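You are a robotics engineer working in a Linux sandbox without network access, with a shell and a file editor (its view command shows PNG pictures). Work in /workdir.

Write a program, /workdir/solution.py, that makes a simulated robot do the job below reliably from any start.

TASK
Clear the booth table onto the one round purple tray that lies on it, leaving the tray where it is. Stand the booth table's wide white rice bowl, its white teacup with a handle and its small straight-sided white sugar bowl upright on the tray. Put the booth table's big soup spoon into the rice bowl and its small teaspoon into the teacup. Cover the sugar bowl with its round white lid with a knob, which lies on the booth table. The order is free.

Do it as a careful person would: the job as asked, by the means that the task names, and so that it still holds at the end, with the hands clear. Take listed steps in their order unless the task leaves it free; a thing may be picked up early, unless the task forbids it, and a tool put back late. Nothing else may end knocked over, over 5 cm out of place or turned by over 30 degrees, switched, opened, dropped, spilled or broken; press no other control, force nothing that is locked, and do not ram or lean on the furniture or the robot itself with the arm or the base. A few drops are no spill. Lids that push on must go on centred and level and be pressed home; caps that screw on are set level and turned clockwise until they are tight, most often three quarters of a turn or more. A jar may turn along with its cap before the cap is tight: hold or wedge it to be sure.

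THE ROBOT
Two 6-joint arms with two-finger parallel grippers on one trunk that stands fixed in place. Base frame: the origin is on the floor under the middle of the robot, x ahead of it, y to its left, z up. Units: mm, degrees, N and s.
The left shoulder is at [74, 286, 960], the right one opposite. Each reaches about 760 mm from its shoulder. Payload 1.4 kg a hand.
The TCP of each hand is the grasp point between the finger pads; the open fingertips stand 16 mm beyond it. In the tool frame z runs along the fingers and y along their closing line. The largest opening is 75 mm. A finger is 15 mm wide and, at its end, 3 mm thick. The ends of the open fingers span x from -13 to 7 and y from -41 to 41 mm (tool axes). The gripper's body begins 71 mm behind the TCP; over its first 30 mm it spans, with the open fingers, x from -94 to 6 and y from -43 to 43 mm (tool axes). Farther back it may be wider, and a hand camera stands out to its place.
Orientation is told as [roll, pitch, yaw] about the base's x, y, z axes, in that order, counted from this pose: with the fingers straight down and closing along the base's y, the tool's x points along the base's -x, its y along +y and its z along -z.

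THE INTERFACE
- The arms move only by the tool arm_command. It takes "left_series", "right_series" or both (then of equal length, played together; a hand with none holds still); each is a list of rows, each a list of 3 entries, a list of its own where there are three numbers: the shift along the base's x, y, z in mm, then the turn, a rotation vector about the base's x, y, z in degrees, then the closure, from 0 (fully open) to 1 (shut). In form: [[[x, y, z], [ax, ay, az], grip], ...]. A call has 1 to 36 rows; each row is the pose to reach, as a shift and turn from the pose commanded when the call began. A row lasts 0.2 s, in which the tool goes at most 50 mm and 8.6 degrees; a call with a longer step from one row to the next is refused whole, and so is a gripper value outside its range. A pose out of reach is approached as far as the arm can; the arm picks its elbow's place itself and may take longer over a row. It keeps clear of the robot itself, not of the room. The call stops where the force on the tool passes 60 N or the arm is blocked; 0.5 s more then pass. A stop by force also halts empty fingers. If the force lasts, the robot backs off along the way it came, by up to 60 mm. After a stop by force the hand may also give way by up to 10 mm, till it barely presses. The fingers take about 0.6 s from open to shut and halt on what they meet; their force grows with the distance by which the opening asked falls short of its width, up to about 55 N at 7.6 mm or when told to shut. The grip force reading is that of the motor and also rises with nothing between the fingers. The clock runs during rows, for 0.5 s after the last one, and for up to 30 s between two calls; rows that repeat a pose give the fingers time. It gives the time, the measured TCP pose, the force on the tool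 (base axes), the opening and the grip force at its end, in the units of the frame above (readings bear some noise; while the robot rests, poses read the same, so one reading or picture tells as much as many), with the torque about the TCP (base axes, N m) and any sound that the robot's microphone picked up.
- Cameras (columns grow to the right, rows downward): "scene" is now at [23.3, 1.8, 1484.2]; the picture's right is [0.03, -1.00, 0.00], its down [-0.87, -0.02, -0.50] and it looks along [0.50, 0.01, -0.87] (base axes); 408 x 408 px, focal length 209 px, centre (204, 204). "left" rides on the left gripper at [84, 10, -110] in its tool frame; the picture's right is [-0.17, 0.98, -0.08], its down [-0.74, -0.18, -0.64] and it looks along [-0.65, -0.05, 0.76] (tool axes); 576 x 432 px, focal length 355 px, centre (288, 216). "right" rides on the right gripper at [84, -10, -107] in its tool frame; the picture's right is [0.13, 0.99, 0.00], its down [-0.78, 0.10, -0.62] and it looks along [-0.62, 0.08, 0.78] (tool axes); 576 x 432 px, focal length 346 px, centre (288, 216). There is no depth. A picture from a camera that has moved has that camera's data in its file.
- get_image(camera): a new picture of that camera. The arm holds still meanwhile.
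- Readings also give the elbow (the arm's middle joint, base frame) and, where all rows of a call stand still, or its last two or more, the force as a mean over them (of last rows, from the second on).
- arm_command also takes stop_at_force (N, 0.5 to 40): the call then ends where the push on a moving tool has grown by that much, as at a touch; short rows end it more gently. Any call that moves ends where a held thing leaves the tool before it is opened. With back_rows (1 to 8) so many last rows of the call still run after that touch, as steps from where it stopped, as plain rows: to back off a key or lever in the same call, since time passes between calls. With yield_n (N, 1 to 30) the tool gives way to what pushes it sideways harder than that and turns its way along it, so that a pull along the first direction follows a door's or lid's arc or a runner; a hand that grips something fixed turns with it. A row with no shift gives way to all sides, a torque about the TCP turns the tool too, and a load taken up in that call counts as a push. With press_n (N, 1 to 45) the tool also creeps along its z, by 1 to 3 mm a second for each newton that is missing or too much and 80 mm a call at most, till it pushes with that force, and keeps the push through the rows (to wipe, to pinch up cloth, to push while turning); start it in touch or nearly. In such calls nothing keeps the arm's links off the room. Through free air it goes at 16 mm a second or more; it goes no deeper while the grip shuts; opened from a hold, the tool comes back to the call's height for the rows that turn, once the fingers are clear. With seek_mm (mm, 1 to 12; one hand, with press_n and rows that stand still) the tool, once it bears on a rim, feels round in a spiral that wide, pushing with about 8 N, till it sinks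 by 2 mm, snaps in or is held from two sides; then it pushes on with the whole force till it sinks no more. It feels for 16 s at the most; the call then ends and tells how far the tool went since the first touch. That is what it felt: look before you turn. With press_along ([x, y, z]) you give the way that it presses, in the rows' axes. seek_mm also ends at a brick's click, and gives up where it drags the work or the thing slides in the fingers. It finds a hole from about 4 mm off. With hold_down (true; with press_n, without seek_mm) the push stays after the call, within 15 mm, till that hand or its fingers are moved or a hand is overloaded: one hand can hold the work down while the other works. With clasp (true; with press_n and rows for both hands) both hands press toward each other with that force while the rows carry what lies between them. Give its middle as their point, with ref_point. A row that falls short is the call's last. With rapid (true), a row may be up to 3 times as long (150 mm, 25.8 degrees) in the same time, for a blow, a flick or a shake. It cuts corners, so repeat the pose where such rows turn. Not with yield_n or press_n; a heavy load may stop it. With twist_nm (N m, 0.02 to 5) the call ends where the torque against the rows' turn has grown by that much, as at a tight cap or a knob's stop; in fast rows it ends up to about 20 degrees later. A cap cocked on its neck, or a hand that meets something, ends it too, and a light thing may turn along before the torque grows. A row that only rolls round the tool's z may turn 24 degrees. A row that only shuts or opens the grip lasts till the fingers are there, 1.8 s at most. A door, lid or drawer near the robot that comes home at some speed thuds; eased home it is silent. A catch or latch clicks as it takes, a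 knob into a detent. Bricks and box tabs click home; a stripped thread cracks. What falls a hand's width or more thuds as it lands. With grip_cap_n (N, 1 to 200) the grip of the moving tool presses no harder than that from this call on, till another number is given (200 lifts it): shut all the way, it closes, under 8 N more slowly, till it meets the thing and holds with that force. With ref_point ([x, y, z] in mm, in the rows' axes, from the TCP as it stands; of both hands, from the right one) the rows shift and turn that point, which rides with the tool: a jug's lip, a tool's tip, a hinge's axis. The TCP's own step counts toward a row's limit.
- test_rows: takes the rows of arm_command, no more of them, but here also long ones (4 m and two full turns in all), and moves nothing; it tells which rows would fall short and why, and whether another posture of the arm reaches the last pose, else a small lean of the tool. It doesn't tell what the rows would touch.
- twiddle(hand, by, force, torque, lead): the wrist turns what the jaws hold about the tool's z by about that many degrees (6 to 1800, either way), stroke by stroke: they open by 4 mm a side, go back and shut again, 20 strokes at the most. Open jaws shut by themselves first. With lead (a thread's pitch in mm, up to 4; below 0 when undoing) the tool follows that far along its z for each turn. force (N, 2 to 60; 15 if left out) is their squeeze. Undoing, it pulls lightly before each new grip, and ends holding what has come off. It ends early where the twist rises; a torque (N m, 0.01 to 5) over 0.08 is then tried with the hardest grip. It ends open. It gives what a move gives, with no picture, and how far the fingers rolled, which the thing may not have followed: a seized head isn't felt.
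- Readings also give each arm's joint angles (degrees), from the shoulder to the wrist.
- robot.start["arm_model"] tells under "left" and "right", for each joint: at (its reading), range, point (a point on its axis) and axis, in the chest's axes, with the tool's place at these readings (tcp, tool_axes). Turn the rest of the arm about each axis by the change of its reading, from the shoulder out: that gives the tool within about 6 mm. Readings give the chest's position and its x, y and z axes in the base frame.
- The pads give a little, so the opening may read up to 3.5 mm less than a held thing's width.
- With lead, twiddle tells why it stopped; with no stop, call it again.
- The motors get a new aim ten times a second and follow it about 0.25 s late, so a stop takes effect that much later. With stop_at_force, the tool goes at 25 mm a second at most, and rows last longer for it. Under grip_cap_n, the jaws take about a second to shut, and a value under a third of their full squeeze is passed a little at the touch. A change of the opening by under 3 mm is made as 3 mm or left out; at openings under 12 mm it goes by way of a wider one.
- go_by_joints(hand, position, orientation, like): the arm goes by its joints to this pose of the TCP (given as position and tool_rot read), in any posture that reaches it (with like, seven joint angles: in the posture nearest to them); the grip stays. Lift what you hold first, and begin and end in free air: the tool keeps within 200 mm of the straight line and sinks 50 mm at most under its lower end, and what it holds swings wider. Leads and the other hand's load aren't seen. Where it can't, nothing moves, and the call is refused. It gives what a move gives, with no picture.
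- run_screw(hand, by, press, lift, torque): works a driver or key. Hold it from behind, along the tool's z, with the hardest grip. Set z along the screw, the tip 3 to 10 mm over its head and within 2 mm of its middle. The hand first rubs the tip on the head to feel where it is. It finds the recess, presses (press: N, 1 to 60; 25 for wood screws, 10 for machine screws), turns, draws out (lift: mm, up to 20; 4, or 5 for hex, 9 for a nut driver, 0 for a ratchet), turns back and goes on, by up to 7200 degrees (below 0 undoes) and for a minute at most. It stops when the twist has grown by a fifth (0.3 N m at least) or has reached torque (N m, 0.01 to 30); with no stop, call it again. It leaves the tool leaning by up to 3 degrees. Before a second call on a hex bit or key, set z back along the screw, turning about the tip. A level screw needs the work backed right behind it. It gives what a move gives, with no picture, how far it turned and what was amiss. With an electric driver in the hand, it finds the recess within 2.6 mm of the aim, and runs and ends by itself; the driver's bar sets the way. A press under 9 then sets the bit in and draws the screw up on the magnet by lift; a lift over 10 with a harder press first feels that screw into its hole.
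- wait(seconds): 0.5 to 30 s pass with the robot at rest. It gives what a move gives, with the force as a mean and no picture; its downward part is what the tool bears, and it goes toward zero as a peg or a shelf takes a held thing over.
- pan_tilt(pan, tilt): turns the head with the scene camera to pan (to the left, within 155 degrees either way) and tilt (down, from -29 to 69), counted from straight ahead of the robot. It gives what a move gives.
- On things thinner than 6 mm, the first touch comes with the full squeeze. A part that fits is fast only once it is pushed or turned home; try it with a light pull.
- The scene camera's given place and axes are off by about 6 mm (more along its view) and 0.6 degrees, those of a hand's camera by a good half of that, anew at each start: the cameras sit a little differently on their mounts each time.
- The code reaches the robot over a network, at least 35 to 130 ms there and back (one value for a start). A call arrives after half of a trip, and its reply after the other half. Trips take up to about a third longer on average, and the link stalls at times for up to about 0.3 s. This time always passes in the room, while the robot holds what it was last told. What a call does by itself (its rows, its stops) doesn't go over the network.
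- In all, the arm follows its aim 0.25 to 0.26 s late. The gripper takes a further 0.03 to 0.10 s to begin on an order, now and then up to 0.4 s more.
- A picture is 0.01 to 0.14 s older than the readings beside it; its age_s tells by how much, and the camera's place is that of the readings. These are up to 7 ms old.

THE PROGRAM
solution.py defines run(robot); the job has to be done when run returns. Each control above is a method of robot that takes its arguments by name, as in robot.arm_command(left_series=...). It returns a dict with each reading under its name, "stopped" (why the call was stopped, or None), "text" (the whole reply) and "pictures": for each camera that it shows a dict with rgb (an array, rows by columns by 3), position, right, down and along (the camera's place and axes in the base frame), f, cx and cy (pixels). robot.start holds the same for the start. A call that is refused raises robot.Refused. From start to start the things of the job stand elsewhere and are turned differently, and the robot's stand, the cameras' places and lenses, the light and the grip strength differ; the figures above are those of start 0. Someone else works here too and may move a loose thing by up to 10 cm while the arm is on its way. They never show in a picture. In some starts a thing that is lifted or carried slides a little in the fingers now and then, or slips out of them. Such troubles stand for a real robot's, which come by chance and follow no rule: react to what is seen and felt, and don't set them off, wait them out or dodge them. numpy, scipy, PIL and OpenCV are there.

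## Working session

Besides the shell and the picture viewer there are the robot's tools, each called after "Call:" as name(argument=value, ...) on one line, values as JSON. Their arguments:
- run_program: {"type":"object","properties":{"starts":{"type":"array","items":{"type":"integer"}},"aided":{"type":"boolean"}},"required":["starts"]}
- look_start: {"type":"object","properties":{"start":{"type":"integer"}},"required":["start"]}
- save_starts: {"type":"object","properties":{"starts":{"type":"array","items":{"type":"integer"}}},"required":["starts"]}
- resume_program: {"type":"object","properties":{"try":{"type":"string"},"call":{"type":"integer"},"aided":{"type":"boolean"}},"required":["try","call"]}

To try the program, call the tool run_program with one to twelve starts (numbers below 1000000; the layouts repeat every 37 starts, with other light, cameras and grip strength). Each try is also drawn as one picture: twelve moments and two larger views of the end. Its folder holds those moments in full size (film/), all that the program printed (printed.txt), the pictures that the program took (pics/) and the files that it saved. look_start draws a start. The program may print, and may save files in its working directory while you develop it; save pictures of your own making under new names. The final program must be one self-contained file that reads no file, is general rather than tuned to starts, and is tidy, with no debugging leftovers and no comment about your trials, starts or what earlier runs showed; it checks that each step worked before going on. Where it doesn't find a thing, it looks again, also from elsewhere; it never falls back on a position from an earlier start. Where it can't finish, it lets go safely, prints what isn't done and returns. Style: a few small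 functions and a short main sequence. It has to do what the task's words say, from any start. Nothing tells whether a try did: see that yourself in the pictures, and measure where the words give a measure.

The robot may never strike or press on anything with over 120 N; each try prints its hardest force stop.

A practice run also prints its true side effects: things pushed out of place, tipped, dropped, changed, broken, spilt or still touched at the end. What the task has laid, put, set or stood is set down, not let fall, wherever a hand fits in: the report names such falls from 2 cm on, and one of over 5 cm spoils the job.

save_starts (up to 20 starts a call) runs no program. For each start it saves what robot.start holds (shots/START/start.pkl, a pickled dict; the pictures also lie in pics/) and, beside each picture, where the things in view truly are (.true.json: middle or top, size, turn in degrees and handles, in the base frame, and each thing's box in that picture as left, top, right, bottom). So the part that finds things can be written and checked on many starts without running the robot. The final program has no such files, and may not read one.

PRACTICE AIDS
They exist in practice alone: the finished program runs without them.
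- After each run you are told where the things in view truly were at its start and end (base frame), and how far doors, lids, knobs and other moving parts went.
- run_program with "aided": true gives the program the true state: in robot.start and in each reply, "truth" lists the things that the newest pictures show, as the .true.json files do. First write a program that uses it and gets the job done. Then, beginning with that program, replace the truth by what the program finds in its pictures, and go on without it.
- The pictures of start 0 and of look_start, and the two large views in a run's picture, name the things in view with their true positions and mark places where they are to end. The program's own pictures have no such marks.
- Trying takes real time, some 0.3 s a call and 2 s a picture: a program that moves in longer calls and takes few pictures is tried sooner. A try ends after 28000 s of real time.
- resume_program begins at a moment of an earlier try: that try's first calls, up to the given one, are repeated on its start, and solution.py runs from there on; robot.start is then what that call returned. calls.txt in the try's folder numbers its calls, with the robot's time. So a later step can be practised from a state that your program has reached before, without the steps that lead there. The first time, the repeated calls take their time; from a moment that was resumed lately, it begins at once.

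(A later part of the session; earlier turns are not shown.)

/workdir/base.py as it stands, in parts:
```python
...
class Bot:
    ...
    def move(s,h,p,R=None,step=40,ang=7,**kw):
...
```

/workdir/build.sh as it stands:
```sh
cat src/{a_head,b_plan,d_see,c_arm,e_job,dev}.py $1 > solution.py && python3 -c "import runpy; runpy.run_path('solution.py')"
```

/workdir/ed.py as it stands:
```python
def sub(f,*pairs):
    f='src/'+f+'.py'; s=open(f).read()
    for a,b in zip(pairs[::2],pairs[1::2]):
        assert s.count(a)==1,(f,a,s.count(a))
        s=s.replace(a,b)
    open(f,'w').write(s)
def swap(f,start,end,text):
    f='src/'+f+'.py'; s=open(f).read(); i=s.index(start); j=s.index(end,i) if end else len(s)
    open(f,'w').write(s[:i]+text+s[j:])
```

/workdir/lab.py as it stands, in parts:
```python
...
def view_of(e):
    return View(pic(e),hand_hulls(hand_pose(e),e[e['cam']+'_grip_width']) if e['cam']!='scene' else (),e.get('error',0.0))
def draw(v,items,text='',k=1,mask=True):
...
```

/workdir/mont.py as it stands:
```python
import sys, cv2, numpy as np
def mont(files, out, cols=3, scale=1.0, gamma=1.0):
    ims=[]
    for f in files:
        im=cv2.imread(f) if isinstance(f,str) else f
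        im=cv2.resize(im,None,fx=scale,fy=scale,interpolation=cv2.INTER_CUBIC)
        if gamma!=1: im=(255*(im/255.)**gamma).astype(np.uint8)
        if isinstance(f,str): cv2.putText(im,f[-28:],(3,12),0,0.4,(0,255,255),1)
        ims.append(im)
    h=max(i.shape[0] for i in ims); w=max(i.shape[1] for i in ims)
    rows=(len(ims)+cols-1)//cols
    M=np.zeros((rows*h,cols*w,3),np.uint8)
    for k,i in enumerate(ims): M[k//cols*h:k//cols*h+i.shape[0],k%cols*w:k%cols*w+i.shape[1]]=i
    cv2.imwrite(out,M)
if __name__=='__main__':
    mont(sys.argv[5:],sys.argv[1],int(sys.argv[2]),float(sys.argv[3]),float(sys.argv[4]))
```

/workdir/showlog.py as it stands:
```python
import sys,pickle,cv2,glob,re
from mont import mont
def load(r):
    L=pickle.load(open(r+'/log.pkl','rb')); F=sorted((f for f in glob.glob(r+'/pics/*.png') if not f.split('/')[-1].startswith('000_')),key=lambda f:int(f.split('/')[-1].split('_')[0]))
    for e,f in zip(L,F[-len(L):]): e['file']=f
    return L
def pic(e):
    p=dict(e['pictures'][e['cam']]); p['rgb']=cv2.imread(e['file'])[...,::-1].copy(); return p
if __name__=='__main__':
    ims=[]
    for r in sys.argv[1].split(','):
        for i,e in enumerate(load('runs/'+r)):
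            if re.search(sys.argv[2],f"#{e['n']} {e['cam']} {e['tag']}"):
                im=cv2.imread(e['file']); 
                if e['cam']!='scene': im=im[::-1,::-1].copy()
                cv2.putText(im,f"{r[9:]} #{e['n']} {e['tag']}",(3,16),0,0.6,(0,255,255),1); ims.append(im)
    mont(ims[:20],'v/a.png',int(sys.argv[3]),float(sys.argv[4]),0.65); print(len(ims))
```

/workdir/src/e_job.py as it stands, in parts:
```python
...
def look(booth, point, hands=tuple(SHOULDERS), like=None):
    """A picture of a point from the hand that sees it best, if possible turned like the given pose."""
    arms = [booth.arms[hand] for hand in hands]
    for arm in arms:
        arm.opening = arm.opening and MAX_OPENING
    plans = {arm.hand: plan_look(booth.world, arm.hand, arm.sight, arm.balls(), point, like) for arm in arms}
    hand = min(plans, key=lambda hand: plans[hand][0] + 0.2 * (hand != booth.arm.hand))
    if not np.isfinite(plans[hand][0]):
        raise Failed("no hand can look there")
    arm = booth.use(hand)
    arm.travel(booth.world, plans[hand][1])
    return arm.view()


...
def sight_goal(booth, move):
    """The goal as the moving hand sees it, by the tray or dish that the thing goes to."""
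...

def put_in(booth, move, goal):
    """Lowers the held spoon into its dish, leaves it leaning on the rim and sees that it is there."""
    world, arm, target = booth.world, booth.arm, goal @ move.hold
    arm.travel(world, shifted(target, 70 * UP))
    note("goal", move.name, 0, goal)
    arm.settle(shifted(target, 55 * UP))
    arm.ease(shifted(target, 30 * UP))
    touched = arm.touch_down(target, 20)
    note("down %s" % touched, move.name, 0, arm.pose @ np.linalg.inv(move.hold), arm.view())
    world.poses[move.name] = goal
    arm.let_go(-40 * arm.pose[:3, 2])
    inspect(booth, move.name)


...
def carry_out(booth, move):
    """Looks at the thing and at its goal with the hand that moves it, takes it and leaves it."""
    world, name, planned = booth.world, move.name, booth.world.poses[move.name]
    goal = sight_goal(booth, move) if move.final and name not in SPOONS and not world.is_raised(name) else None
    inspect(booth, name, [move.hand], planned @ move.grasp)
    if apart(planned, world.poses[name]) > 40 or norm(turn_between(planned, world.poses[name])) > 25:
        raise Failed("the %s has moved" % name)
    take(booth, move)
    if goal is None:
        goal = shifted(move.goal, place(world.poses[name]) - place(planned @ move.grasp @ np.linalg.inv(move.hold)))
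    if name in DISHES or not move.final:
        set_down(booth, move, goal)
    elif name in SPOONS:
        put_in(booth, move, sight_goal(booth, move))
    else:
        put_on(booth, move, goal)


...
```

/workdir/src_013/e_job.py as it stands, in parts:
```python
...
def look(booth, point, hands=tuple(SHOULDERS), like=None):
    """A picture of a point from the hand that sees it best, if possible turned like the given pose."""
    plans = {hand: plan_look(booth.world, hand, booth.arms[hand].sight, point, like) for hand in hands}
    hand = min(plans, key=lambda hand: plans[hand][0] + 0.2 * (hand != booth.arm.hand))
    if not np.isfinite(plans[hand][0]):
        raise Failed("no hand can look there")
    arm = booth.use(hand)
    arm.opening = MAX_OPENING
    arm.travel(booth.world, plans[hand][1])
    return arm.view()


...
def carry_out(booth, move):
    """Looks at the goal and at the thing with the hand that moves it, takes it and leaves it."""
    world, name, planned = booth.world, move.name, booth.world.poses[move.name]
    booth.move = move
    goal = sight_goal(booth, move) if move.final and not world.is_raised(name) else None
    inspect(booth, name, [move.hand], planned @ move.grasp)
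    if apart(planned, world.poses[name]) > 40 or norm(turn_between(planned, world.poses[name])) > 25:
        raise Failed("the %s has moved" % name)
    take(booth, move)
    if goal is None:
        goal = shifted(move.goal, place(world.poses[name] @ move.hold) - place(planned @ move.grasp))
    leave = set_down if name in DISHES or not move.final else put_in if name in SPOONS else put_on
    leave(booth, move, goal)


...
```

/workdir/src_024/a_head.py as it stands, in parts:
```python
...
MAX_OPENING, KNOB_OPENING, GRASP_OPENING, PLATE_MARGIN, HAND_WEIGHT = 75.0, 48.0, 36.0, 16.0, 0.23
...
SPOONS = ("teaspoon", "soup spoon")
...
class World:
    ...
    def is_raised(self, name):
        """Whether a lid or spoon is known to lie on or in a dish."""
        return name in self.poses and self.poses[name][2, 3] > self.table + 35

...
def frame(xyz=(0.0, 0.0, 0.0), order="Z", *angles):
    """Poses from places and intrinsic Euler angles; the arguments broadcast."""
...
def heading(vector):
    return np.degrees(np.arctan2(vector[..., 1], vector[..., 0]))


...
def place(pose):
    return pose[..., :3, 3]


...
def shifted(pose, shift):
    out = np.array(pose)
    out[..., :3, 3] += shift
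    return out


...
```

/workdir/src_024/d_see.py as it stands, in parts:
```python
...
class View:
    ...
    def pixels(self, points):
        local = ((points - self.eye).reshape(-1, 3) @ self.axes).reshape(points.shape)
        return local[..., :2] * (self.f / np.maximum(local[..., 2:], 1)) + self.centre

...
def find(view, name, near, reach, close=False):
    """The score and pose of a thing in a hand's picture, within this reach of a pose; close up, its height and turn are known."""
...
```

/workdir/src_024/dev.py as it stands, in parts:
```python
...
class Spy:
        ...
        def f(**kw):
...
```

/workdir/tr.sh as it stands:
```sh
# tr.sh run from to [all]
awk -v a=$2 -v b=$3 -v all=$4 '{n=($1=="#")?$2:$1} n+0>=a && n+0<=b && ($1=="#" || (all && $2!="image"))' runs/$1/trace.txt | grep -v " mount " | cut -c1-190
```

View /workdir/v/a.png

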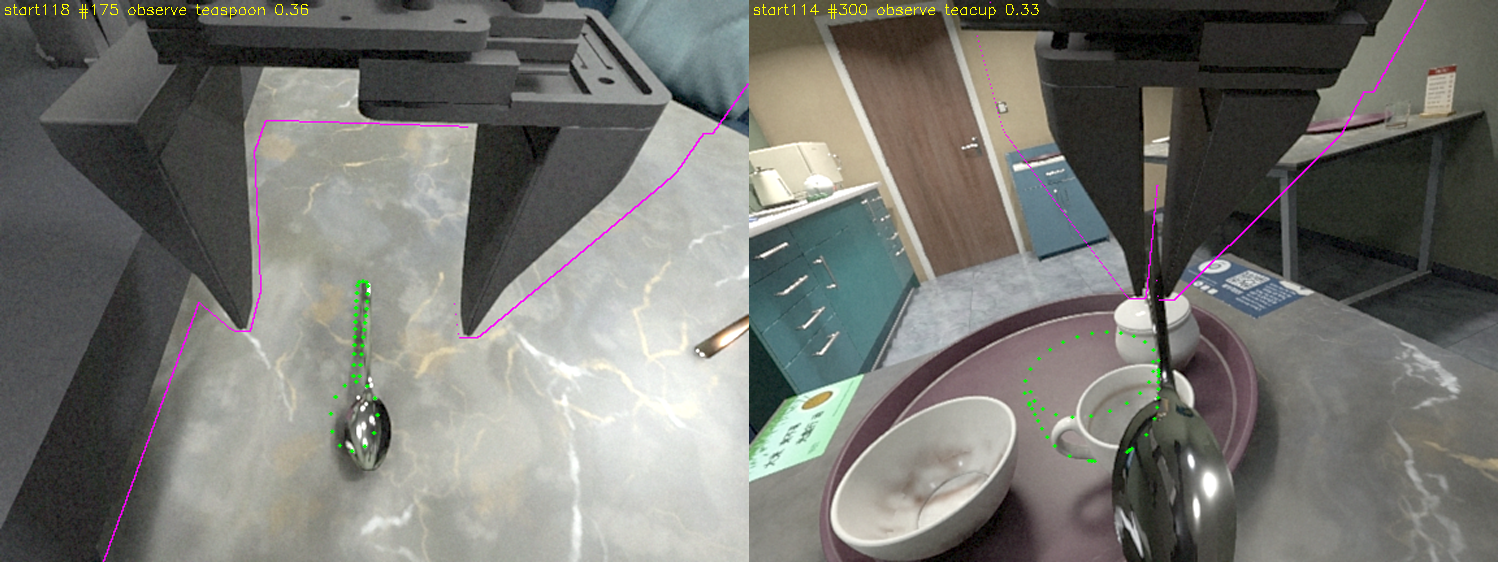

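```bash
cd /workdir && cat > t_sf2.py <<'EOF'
from lab import *
for e in load('runs/025_start118'):
    if e['n'] in (175,185,187):
        n,P,s,w=e['found'][0]; v=view_of(e); P0=frame(place(P),'Z',heading(P[:3,0]))
        R=[]
        for dz in (-24,-12,0,12,24):
            near=shifted(P0,(v.eye-place(P0))*dz/(v.eye-place(P0))[2])
            sc,Q=find(v,n,near,21,True); R.append('%d: %.2f %s %.0f'%(dz,sc,place(Q),heading(Q[:3,0])))
        print(e['n'],'%.2f'%s,place(P),*R,sep='\n   ')
EOF
python3 t_sf2.py; grep " mount right" runs/025_start118/trace.txt | tail -3; bash tr.sh 025_start118 186 198 1
```

```text
175
   0.36
   [265.  111.5 753.9]
   -24: 0.34 [264.1 123.6 736.3] -91
   -12: 0.36 [264.8 114.7 747.8] -90
   0: 0.36 [265.  109.  755.7] -91
   12: 0.36 [266.4  91.8 772. ] -89
   24: 0.37 [266.7  88.8 778.9] -89
185
   0.38
   [270.   96.2 770.4]
   -24: 0.34 [260.7 115.8 741.3] -90
   -12: 0.38 [269.   97.2 767.8] -89
   0: 0.39 [271.4  94.3 774.6] -88
   12: 0.39 [271.2  94.7 773.7] -88
   24: 0.39 [274.6  91.2 782.9] -86
187
   0.44
   [268.7  84.5 775.5]
   -24: 0.43 [266.9  88.8 761.3] -93
   -12: 0.43 [266.9  89.  760.9] -93
   0: 0.44 [267.2  86.9 764.4] -93
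   12: 0.43 [268.8  80.4 777.7] -93
   24: 0.43 [270.   74.2 787. ] -92
# 200 mount right [ 0. -0. -2.]
# 214 mount right [ 0.  0. -2.]
# 219 mount right [ 0.  0. -2.]
186 452.4 r 6 [ -22.1   63.4 -103.2] [272.8, 121.8, 823.7] [-0.5, -10.5, 91.5] F [-2.6, -7.9, 0.4] w 35.9 0.1 
#   187 observe teaspoon 0.44 [268.7  84.5 782.5] yaw -93 tilt [ 0. -0.] ([282.0, 89.0, 763.0], -88.0, 0, [756.0, 770.0])
188 455.5 r 5 [ -0.1  -8.8 -19. ] [270.6, 114.2, 802.7] [-0.1, -10.1, 91.4] F [1.0, 1.6, 2.1] w 35.9 0.0 
189 456.8 r 3 [-1.8 -0.9 -8.1] [269.7, 112.9, 797.2] [-0.1, -10.1, 91.6] F [-0.2, 0.6, 1.4] w 35.9 0.1 
190 458.0 r 3 [ 0.6  2.5 -0.8] [269.0, 113.5, 793.5] [0.1, -9.8, 91.7] F [-2.7, -5.5, 0.6] w 35.9 0.1 
191 459.3 r 3 [ 0.4 -3.1 -6.7] [270.4, 113.8, 791.1] [-0.1, -10.1, 91.6] F [0.3, 0.7, 1.6] w 35.9 0.1 
192 460.5 r 3 [-1.2  0.3 -4.5] [269.3, 113.5, 786.4] [0.0, -10.0, 91.6] F [-1.2, -1.4, 1.3] w 35.9 0.0 
193 461.8 r 3 [ 0.8 -0.4 -4. ] [269.3, 113.5, 781.3] [0.1, -9.8, 91.6] F [-1.0, -4.4, 1.4] w 35.9 0.0 
194 463.0 r 3 [ 0.8  0.  -3. ] [270.1, 113.7, 779.2] [0.0, -10.0, 91.5] F [0.6, 1.4, 1.7] w 35.9 0.1 
195 464.3 r 3 [-1.  -0.1 -5. ] [269.7, 114.0, 778.7] [0.0, -10.0, 91.5] F [1.2, 4.3, 4.0] w 35.9 0.1 
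196 465.5 r 3 [ 0.3 -0.2 -4. ] [269.9, 114.3, 778.3] [0.0, -10.0, 91.6] F [0.4, 0.8, 6.4] w 35.9 0.0 
# 196    touch [-0.6  5.4 -7.4]
197 467.1 r 3 [0. 0. 0.] [261.0, 113.6, 777.9] [1.8, -9.9, 91.5] F [-0.5, 2.5, 5.4] w 6.4 51.2 
#   197 gripped 6.4 teaspoon 0.00 [261.5  88.3 768.6] yaw -88 tilt [-0.2  1.8] ([267.0, 87.0, 764.0], -85.0, 29, [751.0, 777.0])
198 469.4 r 8 [-3.1  4.6 47.1] [262.0, 113.0, 801.4] [1.6, -9.7, 91.6] F [0.1, -2.0, -2.0] w 6.4 51.2 
```

```bash
cd /workdir && cat > e30.py <<'EOF'
from ed import *
sub('e_job','if move.final and name not in SPOONS and not world.is_raised(name) else None','if move.final and not world.is_raised(name) else None',
'put_in(booth, move, sight_goal(booth, move))','put_in(booth, move, goal)',
'arm.opening = arm.opening and MAX_OPENING','arm.opening = MAX_OPENING')
EOF
python3 e30.py; bash build.sh
```

```text
(no output)
```

Call:
run_program(starts=[111,123,124,125,126,127,128,129,130,131,132,133], aided=true)

```text
start 111: the program ran to its end; ended at 505 s after 236 calls; force stops 0; side effects: none; picture: runs/026_start111/film.png
truly, at the start (base frame, mm): used rice bowl middle [500.0, -204.0, 779.0], turned -30.0 degrees; tray top [746.0, -49.0, 753.0], turned 61.0 degrees; used teacup middle [350.0, -115.0, 780.0], turned 103.0 degrees; sugar bowl middle [444.0, 28.0, 782.0], turned 61.0 degrees; sugar bowl lid middle [596.0, -338.0, 768.0], turned 43.0 degrees; used soup spoon middle [543.0, 274.0, 759.0], turned -132.0 degrees; teaspoon middle [264.0, 190.0, 757.0], turned -174.0 degrees; ordering sticker middle [599.0, -369.0, 750.0], turned -42.0 degrees
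truly, at the end (base frame, mm): used rice bowl middle [720.0, 72.0, 783.0], turned -15.0 degrees; tray top [746.0, -49.0, 753.0], turned 61.0 degrees; used teacup middle [630.0, 1.0, 784.0], turned 87.0 degrees; sugar bowl middle [655.0, -136.0, 786.0], turned 34.0 degrees; sugar bowl lid middle [656.0, -137.0, 829.0], turned 44.0 degrees; used soup spoon middle [739.0, 117.0, 807.0], turned -111.0 degrees; teaspoon middle [660.0, -15.0, 808.0], turned 175.0 degrees
43 Trouble: the sugar bowl is not where it should be
154    lid gape 0.7 score 0.74 [ 3.4  0.8 -1.3] [ 1. -1. 43.]
real 774s

start 123: the program ran to its end; ended at 550 s after 253 calls; force stops 0; side effects: none; picture: runs/026_start123/film.png
truly, at the start (base frame, mm): used rice bowl middle [466.0, -274.0, 788.0], turned 65.0 degrees; tray top [757.0, -111.0, 762.0], turned 44.0 degrees; used teacup middle [355.0, -21.0, 789.0], turned 2.0 degrees; sugar bowl middle [408.0, -132.0, 791.0], turned -29.0 degrees; sugar bowl lid middle [580.0, -374.0, 777.0], turned 39.0 degrees; used soup spoon middle [566.0, 243.0, 768.0], turned -93.0 degrees; teaspoon middle [302.0, 92.0, 765.0], turned 4.0 degrees; ordering sticker middle [581.0, -404.0, 759.0], turned -46.0 degrees
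truly, at the end (base frame, mm): used rice bowl middle [657.0, -24.0, 792.0], turned 85.0 degrees; tray top [755.0, -112.0, 762.0], turned 43.0 degrees; used teacup middle [765.0, -239.0, 793.0], turned 13.0 degrees; sugar bowl middle [642.0, -166.0, 795.0], turned -30.0 degrees; sugar bowl lid middle [642.0, -167.0, 838.0], turned 0.0 degrees; used soup spoon middle [675.0, 21.0, 816.0], turned -110.0 degrees; teaspoon middle [786.0, -244.0, 817.0], turned -173.0 degrees; toothpick holder middle [56.0, 812.0, 790.0], turned 39.0 degrees; bamboo caddy middle [-62.0, 831.0, 778.0], turned 39.0 degrees
73 Trouble: the teacup is not where it should be
  !! 126 ['stopped in row 6 (right hand): the held thing left the tool; the commanded pose is now the measured one']
127    stayed [ 0.  -0.2  0. ]
127 Trouble: the right arm stopped: stopped in row 6 (right hand): the held thing left the tool; the commanded pose is now the measured one
167    lid gape 1.8 score 0.75 [-0.8 -0.3 -0.7] [ 0.  0. 43.]
real 853s

start 124: the program ran to its end; ended at 743 s after 323 calls; force stops 0; side effects: none; picture: runs/026_start124/film.png
truly, at the start (base frame, mm): used rice bowl middle [429.0, -106.0, 770.0], turned 56.0 degrees; tray top [685.0, 83.0, 744.0], turned -135.0 degrees; used teacup middle [304.0, 36.0, 771.0], turned -123.0 degrees; sugar bowl middle [392.0, 141.0, 773.0], turned -46.0 degrees; sugar bowl lid middle [569.0, -222.0, 759.0], turned 51.0 degrees; used soup spoon middle [521.0, 336.0, 749.0], turned -147.0 degrees; teaspoon middle [223.0, 314.0, 747.0], turned -18.0 degrees; ordering sticker middle [576.0, -252.0, 740.0], turned -34.0 degrees
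truly, at the end (base frame, mm): used rice bowl middle [633.0, 187.0, 774.0], turned 101.0 degrees; tray top [690.0, 83.0, 744.0], turned -134.0 degrees; used teacup middle [664.0, -54.0, 775.0], turned -172.0 degrees; sugar bowl middle [567.0, 19.0, 777.0], turned 66.0 degrees; sugar bowl lid middle [566.0, 18.0, 820.0], turned 50.0 degrees; used soup spoon middle [672.0, 216.0, 798.0], turned -137.0 degrees; teaspoon middle [703.0, -32.0, 800.0], turned -128.0 degrees
15 Trouble: the sugar bowl is not where it should be
  !! 36 ['stopped in row 11 (left hand): the held thing left the tool; the commanded pose is now the measured one']
37    stayed [ 0.1  0.5 -0.1]
37 Trouble: the left arm stopped: stopped in row 11 (left hand): the held thing left the tool; the commanded pose is now the measured one
49 Trouble: the sugar bowl is not where it should be
61 Trouble: the sugar bowl has moved
205    lid gape 2.2 score 0.73 [-2.7 -4.4  0.2] [-1. -1. 43.]
real 1224s

start 125: the program ran to its end; ended at 489 s after 225 calls; force stops 0; side effects: none; picture: runs/026_start125/film.png
truly, at the start (base frame, mm): used rice bowl middle [418.0, 142.0, 780.0], turned 131.0 degrees; tray top [739.0, 16.0, 754.0], turned 31.0 degrees; used teacup middle [427.0, -72.0, 781.0], turned -41.0 degrees; sugar bowl middle [519.0, -167.0, 782.0], turned 121.0 degrees; sugar bowl lid middle [629.0, -281.0, 768.0], turned 46.0 degrees; used soup spoon middle [503.0, 343.0, 759.0], turned -110.0 degrees; teaspoon middle [309.0, 34.0, 757.0], turned 88.0 degrees
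truly, at the end (base frame, mm): used rice bowl middle [655.0, 115.0, 784.0], turned 129.0 degrees; tray top [739.0, 16.0, 754.0], turned 31.0 degrees; used teacup middle [725.0, -118.0, 785.0], turned -26.0 degrees; sugar bowl middle [619.0, -31.0, 786.0], turned 121.0 degrees; sugar bowl lid middle [620.0, -31.0, 830.0], turned 46.0 degrees; used soup spoon middle [673.0, 160.0, 807.0], turned -107.0 degrees
134    lid gape 2.2 score 0.70 [ 1.  -0.3  0.9] [ 1.  0. 44.]
real 750s

start 126: the program ran to its end; ended at 555 s after 256 calls; force stops 0; side effects: none; picture: runs/026_start126/film.png
truly, at the start (base frame, mm): used rice bowl middle [257.0, -549.0, 781.0], turned -75.0 degrees; tray top [555.0, -727.0, 755.0], turned -9.0 degrees; used teacup middle [409.0, -307.0, 782.0], turned 76.0 degrees; sugar bowl middle [269.0, -337.0, 783.0], turned -105.0 degrees; used soup spoon middle [564.0, -278.0, 760.0], turned 168.0 degrees; teaspoon middle [345.0, -129.0, 758.0], turned -29.0 degrees; silk rose middle [398.0, 590.0, 860.0], turned -2.0 degrees; bud vase middle [394.0, 589.0, 819.0], turned 0.0 degrees; toothpick holder lid middle [593.0, 506.0, 816.0], turned 0.0 degrees; toothpick holder middle [593.0, 506.0, 783.0], turned 0.0 degrees; bamboo caddy middle [513.0, 595.0, 771.0], turned 0.0 degrees
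truly, at the end (base frame, mm): used rice bowl middle [599.0, -609.0, 785.0], turned -20.0 degrees; tray top [555.0, -727.0, 755.0], turned -9.0 degrees; used teacup middle [454.0, -795.0, 786.0], turned 22.0 degrees; sugar bowl middle [456.0, -663.0, 787.0], turned -90.0 degrees; sugar bowl lid middle [456.0, -664.0, 831.0], turned 0.0 degrees; used soup spoon middle [590.0, -662.0, 810.0], turned 75.0 degrees; teaspoon middle [448.0, -831.0, 809.0], turned 100.0 degrees; silk rose middle [398.0, 590.0, 860.0], turned -2.0 degrees; bud vase middle [394.0, 589.0, 819.0], turned 0.0 degrees; toothpick holder lid middle [593.0, 506.0, 816.0], turned 0.0 degrees; toothpick holder middle [593.0, 506.0, 783.0], turned 0.0 degrees; bamboo caddy middle [513.0, 595.0, 771.0], turned 0.0 degrees; napkin box middle [532.0, 650.0, 781.0], turned 1.0 degrees; table number middle [641.0, 630.0, 819.0], turned 90.0 degrees
142    lid gape 2.5 score 0.68 [ 3.3 -3.8  1.2] [ 0. -1. 44.]
real 827s

start 127: the program ran to its end; ended at 665 s after 309 calls; force stops 0; side effects: none; picture: runs/026_start127/film.png
truly, at the start (base frame, mm): used rice bowl middle [508.0, -174.0, 787.0], turned -16.0 degrees; tray top [750.0, 34.0, 761.0], turned 63.0 degrees; used teacup middle [384.0, 120.0, 788.0], turned 136.0 degrees; sugar bowl middle [413.0, -54.0, 790.0], turned 175.0 degrees; sugar bowl lid middle [630.0, -269.0, 776.0], turned 45.0 degrees; used soup spoon middle [517.0, 256.0, 767.0], turned 151.0 degrees; teaspoon middle [257.0, 170.0, 765.0], turned 59.0 degrees
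truly, at the end (base frame, mm): used rice bowl middle [699.0, -81.0, 791.0], turned -17.0 degrees; tray top [750.0, 34.0, 761.0], turned 63.0 degrees; used teacup middle [714.0, 155.0, 792.0], turned 179.0 degrees; sugar bowl middle [636.0, 65.0, 794.0], turned 177.0 degrees; sugar bowl lid middle [636.0, 63.0, 837.0], turned 41.0 degrees; used soup spoon middle [719.0, -125.0, 815.0], turned 112.0 degrees; toothpick holder middle [-31.0, 846.0, 789.0], turned 46.0 degrees; bamboo caddy middle [-150.0, 851.0, 777.0], turned 46.0 degrees
170    lid gape 0.8 score 0.70 [ 3.8 -3.  -0.6] [ 0. -2. 43.]
218 Trouble: the soup spoon is not where it should be
real 1010s

start 128: the program ran to its end; ended at 473 s after 215 calls; force stops 0; side effects: none; picture: runs/026_start128/film.png
truly, at the start (base frame, mm): used rice bowl middle [410.0, 132.0, 771.0], turned 41.0 degrees; tray top [694.0, -65.0, 745.0], turned 29.0 degrees; used teacup middle [453.0, -209.0, 772.0], turned 79.0 degrees; sugar bowl middle [238.0, -24.0, 773.0], turned 149.0 degrees; sugar bowl lid middle [536.0, -326.0, 759.0], turned 41.0 degrees; used soup spoon middle [516.0, 239.0, 750.0], turned 144.0 degrees; teaspoon middle [306.0, 59.0, 748.0], turned 154.0 degrees; ordering sticker middle [539.0, -357.0, 741.0], turned -43.0 degrees
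truly, at the end (base frame, mm): used rice bowl middle [636.0, 47.0, 775.0], turned 41.0 degrees; tray top [694.0, -65.0, 745.0], turned 29.0 degrees; used teacup middle [681.0, -180.0, 776.0], turned 78.0 degrees; sugar bowl middle [565.0, -87.0, 777.0], turned 101.0 degrees; sugar bowl lid middle [564.0, -87.0, 821.0], turned 41.0 degrees; used soup spoon middle [645.0, -2.0, 798.0], turned 107.0 degrees; teaspoon middle [709.0, -183.0, 800.0], turned -159.0 degrees
133    lid gape 0.2 score 0.68 [-0.1  1.6 -1.2] [-1.  0. 44.]
real 754s

start 129: the program ran to its end; ended at 542 s after 252 calls; force stops 0; side effects: none; picture: runs/026_start129/film.png
truly, at the start (base frame, mm): used rice bowl middle [421.0, 232.0, 778.0], turned 151.0 degrees; tray top [732.0, 92.0, 752.0], turned 48.0 degrees; used teacup middle [401.0, 3.0, 779.0], turned 76.0 degrees; sugar bowl middle [504.0, -100.0, 780.0], turned -10.0 degrees; sugar bowl lid middle [626.0, -211.0, 766.0], turned 47.0 degrees; used soup spoon middle [471.0, 408.0, 757.0], turned -33.0 degrees; teaspoon middle [234.0, 338.0, 755.0], turned 13.0 degrees
truly, at the end (base frame, mm): used rice bowl middle [694.0, 208.0, 782.0], turned 147.0 degrees; tray top [732.0, 92.0, 752.0], turned 48.0 degrees; used teacup middle [615.0, 102.0, 783.0], turned 55.0 degrees; sugar bowl middle [626.0, -4.0, 784.0], turned -6.0 degrees; sugar bowl lid middle [627.0, -4.0, 828.0], turned 46.0 degrees; used soup spoon middle [691.0, 257.0, 806.0], turned -85.0 degrees; teaspoon middle [639.0, 96.0, 806.0], turned -174.0 degrees
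135    lid gape 0.8 score 0.70 [ 1.9  2.9 -0.7] [ 1.  0. 44.]
real 855s

start 130: the program ran to its end; ended at 636 s after 301 calls; force stops 0; side effects: none; picture: runs/026_start130/film.png
truly, at the start (base frame, mm): used rice bowl middle [507.0, -229.0, 782.0], turned 44.0 degrees; tray top [763.0, -45.0, 756.0], turned 48.0 degrees; used teacup middle [454.0, 78.0, 783.0], turned -2.0 degrees; sugar bowl middle [423.0, -132.0, 785.0], turned -53.0 degrees; sugar bowl lid middle [627.0, -312.0, 771.0], turned 45.0 degrees; used soup spoon middle [306.0, 186.0, 762.0], turned -128.0 degrees; teaspoon middle [640.0, 275.0, 760.0], turned -169.0 degrees
truly, at the end (base frame, mm): used rice bowl middle [743.0, -166.0, 786.0], turned 51.0 degrees; tray top [763.0, -45.0, 756.0], turned 48.0 degrees; used teacup middle [691.0, 65.0, 787.0], turned -1.0 degrees; sugar bowl middle [642.0, -49.0, 789.0], turned -48.0 degrees; sugar bowl lid middle [643.0, -49.0, 832.0], turned 45.0 degrees; used soup spoon middle [763.0, -209.0, 810.0], turned 112.0 degrees; teaspoon middle [700.0, 41.0, 811.0], turned 139.0 degrees; bamboo caddy middle [-142.0, 816.0, 772.0], turned 45.0 degrees
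135    lid gape 1.8 score 0.70 [4.5 1.1 0.4] [ 1.  0. 43.]
real 944s

start 131: the program ran to its end; ended at 466 s after 219 calls; force stops 0; side effects: none; picture: runs/026_start131/film.png
truly, at the start (base frame, mm): used rice bowl middle [182.0, -631.0, 772.0], turned -140.0 degrees; tray top [496.0, -723.0, 746.0], turned -5.0 degrees; used teacup middle [204.0, -477.0, 773.0], turned 80.0 degrees; sugar bowl middle [406.0, -335.0, 774.0], turned -139.0 degrees; sugar bowl lid middle [186.0, -789.0, 760.0], turned -2.0 degrees; used soup spoon middle [516.0, -268.0, 751.0], turned -92.0 degrees; teaspoon middle [347.0, -168.0, 749.0], turned -47.0 degrees; silk rose middle [379.0, 540.0, 851.0], turned -4.0 degrees; bud vase middle [374.0, 539.0, 810.0], turned -2.0 degrees; ordering sticker middle [166.0, -813.0, 742.0], turned -87.0 degrees; toothpick holder middle [570.0, 449.0, 774.0], turned -2.0 degrees; bamboo caddy middle [494.0, 541.0, 762.0], turned -2.0 degrees; napkin box middle [515.0, 595.0, 774.0], turned -1.0 degrees
truly, at the end (base frame, mm): used rice bowl middle [490.0, -582.0, 776.0], turned -124.0 degrees; tray top [496.0, -723.0, 746.0], turned -5.0 degrees; used teacup middle [374.0, -794.0, 777.0], turned 152.0 degrees; sugar bowl middle [368.0, -678.0, 778.0], turned -141.0 degrees; sugar bowl lid middle [367.0, -678.0, 822.0], turned 3.0 degrees; used soup spoon middle [521.0, -545.0, 799.0], turned -127.0 degrees; teaspoon middle [417.0, -802.0, 800.0], turned 171.0 degrees; silk rose middle [379.0, 540.0, 851.0], turned -4.0 degrees; bud vase middle [374.0, 539.0, 810.0], turned -2.0 degrees; toothpick holder middle [570.0, 449.0, 774.0], turned -2.0 degrees; bamboo caddy middle [494.0, 541.0, 762.0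], turned -2.0 degrees; napkin box middle [515.0, 595.0, 774.0], turned -1.0 degrees; table number middle [623.0, 570.0, 810.0], turned 88.0 degrees
135    lid gape 3.8 score 0.75 [-1.2  0.1  3. ] [-1.  0. 44.]
real 725s

start 132: the program ran to its end; ended at 550 s after 252 calls; force stops 0; side effects: none; picture: runs/026_start132/film.png
truly, at the start (base frame, mm): used rice bowl middle [477.0, -222.0, 777.0], turned 148.0 degrees; tray top [763.0, -47.0, 751.0], turned 34.0 degrees; used teacup middle [336.0, -67.0, 778.0], turned 29.0 degrees; sugar bowl middle [399.0, 29.0, 779.0], turned -14.0 degrees; sugar bowl lid middle [617.0, -328.0, 765.0], turned 44.0 degrees; used soup spoon middle [659.0, 196.0, 756.0], turned 32.0 degrees; teaspoon middle [343.0, 152.0, 754.0], turned -169.0 degrees
truly, at the end (base frame, mm): used rice bowl middle [748.0, -174.0, 781.0], turned 150.0 degrees; tray top [763.0, -47.0, 751.0], turned 34.0 degrees; used teacup middle [702.0, 74.0, 782.0], turned 66.0 degrees; sugar bowl middle [652.0, -54.0, 783.0], turned -17.0 degrees; sugar bowl lid middle [653.0, -54.0, 827.0], turned 45.0 degrees; used soup spoon middle [720.0, -134.0, 804.0], turned -49.0 degrees; teaspoon middle [713.0, 35.0, 805.0], turned 125.0 degrees
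139    lid gape 2.5 score 0.71 [4.5 1.1 1. ] [ 1.  0. 44.]
real 832s

start 133: the program ran to its end; ended at 621 s after 268 calls; force stops 0; side effects: none; picture: runs/026_start133/film.png
truly, at the start (base frame, mm): used rice bowl middle [500.0, -213.0, 778.0], turned 25.0 degrees; tray top [752.0, -46.0, 752.0], turned 55.0 degrees; used teacup middle [380.0, -78.0, 779.0], turned -7.0 degrees; sugar bowl middle [406.0, 142.0, 780.0], turned -6.0 degrees; sugar bowl lid middle [638.0, -326.0, 766.0], turned 46.0 degrees; used soup spoon middle [478.0, 313.0, 757.0], turned -100.0 degrees; teaspoon middle [246.0, 212.0, 755.0], turned 58.0 degrees
truly, at the end (base frame, mm): used rice bowl middle [658.0, 32.0, 782.0], turned 79.0 degrees; tray top [752.0, -46.0, 752.0], turned 55.0 degrees; used teacup middle [760.0, -183.0, 783.0], turned -44.0 degrees; sugar bowl middle [634.0, -96.0, 784.0], turned -8.0 degrees; sugar bowl lid middle [634.0, -96.0, 828.0], turned 47.0 degrees; used soup spoon middle [686.0, 72.0, 805.0], turned -120.0 degrees; teaspoon middle [783.0, -177.0, 806.0], turned 175.0 degrees; bamboo caddy middle [-152.0, 788.0, 768.0], turned 46.0 degrees
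truly, parts that move: call button slides from 0 (shut) to 3 (open) mm: -0 at the start, -0 to -0 on the way, -0 at the end
125    lid gape 1.6 score 0.73 [ 0.6  0.3 -0.4] [ 0.  0. 44.]
168 Trouble: the teaspoon is not where it should be
180 Trouble: the teaspoon is not where it should be
real 962s
```

```bash
cd /workdir && cat > t_end.py <<'EOF'
from lab import *
ims=[]
for r in sys.argv[1].split(','):
    L=load('runs/'+r)
    for want in sys.argv[2].split(','):
        E=[e for e in L if any(n==want for n,P,s,w in e['found']) and e['cam']!='scene']
        e=E[-1]; n,P,s,w=[f for f in e['found'] if f[0]==want][-1]
        v=view_of(e); im=draw(v,[],'',1.5,False); c=(np.array(v.light.shape[::-1])-v.pixels(place(P)[None])[0])*1.5
        im=cv2.copyMakeBorder(im,400,400,400,400,0); x,y=(c+400).astype(int); h=250 if want=='lid' else 160
        im=cv2.resize(im[y-h:y+h,x-h:x+h],(300,300)); cv2.putText(im,'%s #%d %s %.2f'%(r[9:],e['n'],want,s),(3,16),0,0.5,(0,255,255),1); ims.append(im)
mont(ims,'v/a.png',int(sys.argv[3]))
EOF
python3 t_end.py 025_start121,026_start125,026_start127 teaspoon 3
for s in 123 124 127 133; do echo == $s; grep -B3 "Trouble" runs/026_start$s/trace.txt | grep -v " mount " | cut -c1-175; done
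python3 - <<'EOF'
import pickle
for s in (123,124):
    last=None
    for e in pickle.load(open('/workdir/runs/026_start%d/log.pkl'%s,'rb')):
        t=e['T']['tray']; c=t.get('centre',t.get('top'))[:2]
        if c!=last: print(s,e['n'],c)
        last=c
EOF
```

```text
== 123
73 image right 
#   73 observe teacup 0.21 [359.6   2.9 791.2] yaw 1 tilt [-3.5  2.9] ([402.0, -82.0, 789.0], 0.0, 0, [758.0, 820.0])
# 73 Trouble: the teacup is not where it should be
--
125 282.4 r 8 [10.3 -2.  45.9] [578.7, -374.5, 820.9] [-0.2, -35.3, 14.9] F [-0.9, -0.6, -2.8] w 18.6 59.5 
126 285.0 r 11 [  4.9 196.3 116.9] [593.0, -279.9, 881.5] [-0.4, -35.0, 15.5] F [0.6, 0.1, -0.2] w 0.0 44.9 ['stopped in row 6 (right hand): the held thing left the tool; the 
# 127    stayed [ 0.  -0.2  0. ]
# 127 Trouble: the right arm stopped: stopped in row 6 (right hand): the held thing left the tool; the commanded pose is now the measured one
== 124
15 image left 
#   15 observe sugar bowl 0.08 [391.2 135.1 781.5] yaw 0 tilt [-3.  -4.6] ([332.0, 167.0, 773.0], -45.0, 0, [740.0, 805.0])
# 15 Trouble: the sugar bowl is not where it should be
--
35 95.0 l 7 [ 8.5 -4.1 37.5] [366.7, 171.8, 825.8] [8.8, -27.2, -79.1] F [0.6, 0.6, -5.2] w 6.6 59.2 
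36 99.0 l 13 [ 222.4 -102.6   25.3] [557.1, 85.1, 871.0] [9.9, -28.7, -55.3] F [0.6, -0.2, -0.1] w 0.0 45.2 ['stopped in row 11 (left hand): the held thing left the tool; the 
# 37    stayed [ 0.1  0.5 -0.1]
# 37 Trouble: the left arm stopped: stopped in row 11 (left hand): the held thing left the tool; the commanded pose is now the measured one
--
49 image left 
#   49 observe sugar bowl 0.40 [428.2  93.4 798.6] yaw -0 tilt [ 2.4 -5.1] ([442.0, 106.0, 781.0], -41.0, 59, [716.0, 847.0])
# 49 Trouble: the sugar bowl is not where it should be
--
61 image left 
#   61 lying 0.45 sugar bowl 0.59 [424.9  95.9 806.3] yaw -124 tilt [ 12.  -30.1] ([442.0, 106.0, 781.0], -41.0, 59, [716.0, 847.0])
# 61 Trouble: the sugar bowl has moved
== 127
218 image left 
#   218 observe soup spoon 0.05 [524.9 242.3 774.5] yaw 160 tilt [0.2 0.6] ([579.0, 300.0, 767.0], 162.0, 17, [751.0, 783.0])
# 218 Trouble: the soup spoon is not where it should be
== 133
168 image right 
#   168 observe teaspoon 0.34 [289.2 189.3 746.2] yaw -97 tilt [ 1.8 -0.2] ([298.0, 187.0, 755.0], -88.0, 18, [743.0, 766.0])
# 168 Trouble: the teaspoon is not where it should be
--
180 image right 
#   180 observe teaspoon 0.38 [297.5 180.9 759.1] yaw -90 tilt [-1.8 -0. ] ([298.0, 187.0, 755.0], -88.0, 18, [743.0, 766.0])
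# 180 Trouble: the teaspoon is not where it should be
123 4 [757.0, -111.0]
123 210 [755.0, -112.0]
124 4 [685.0, 83.0]
124 82 [690.0, 83.0]
```

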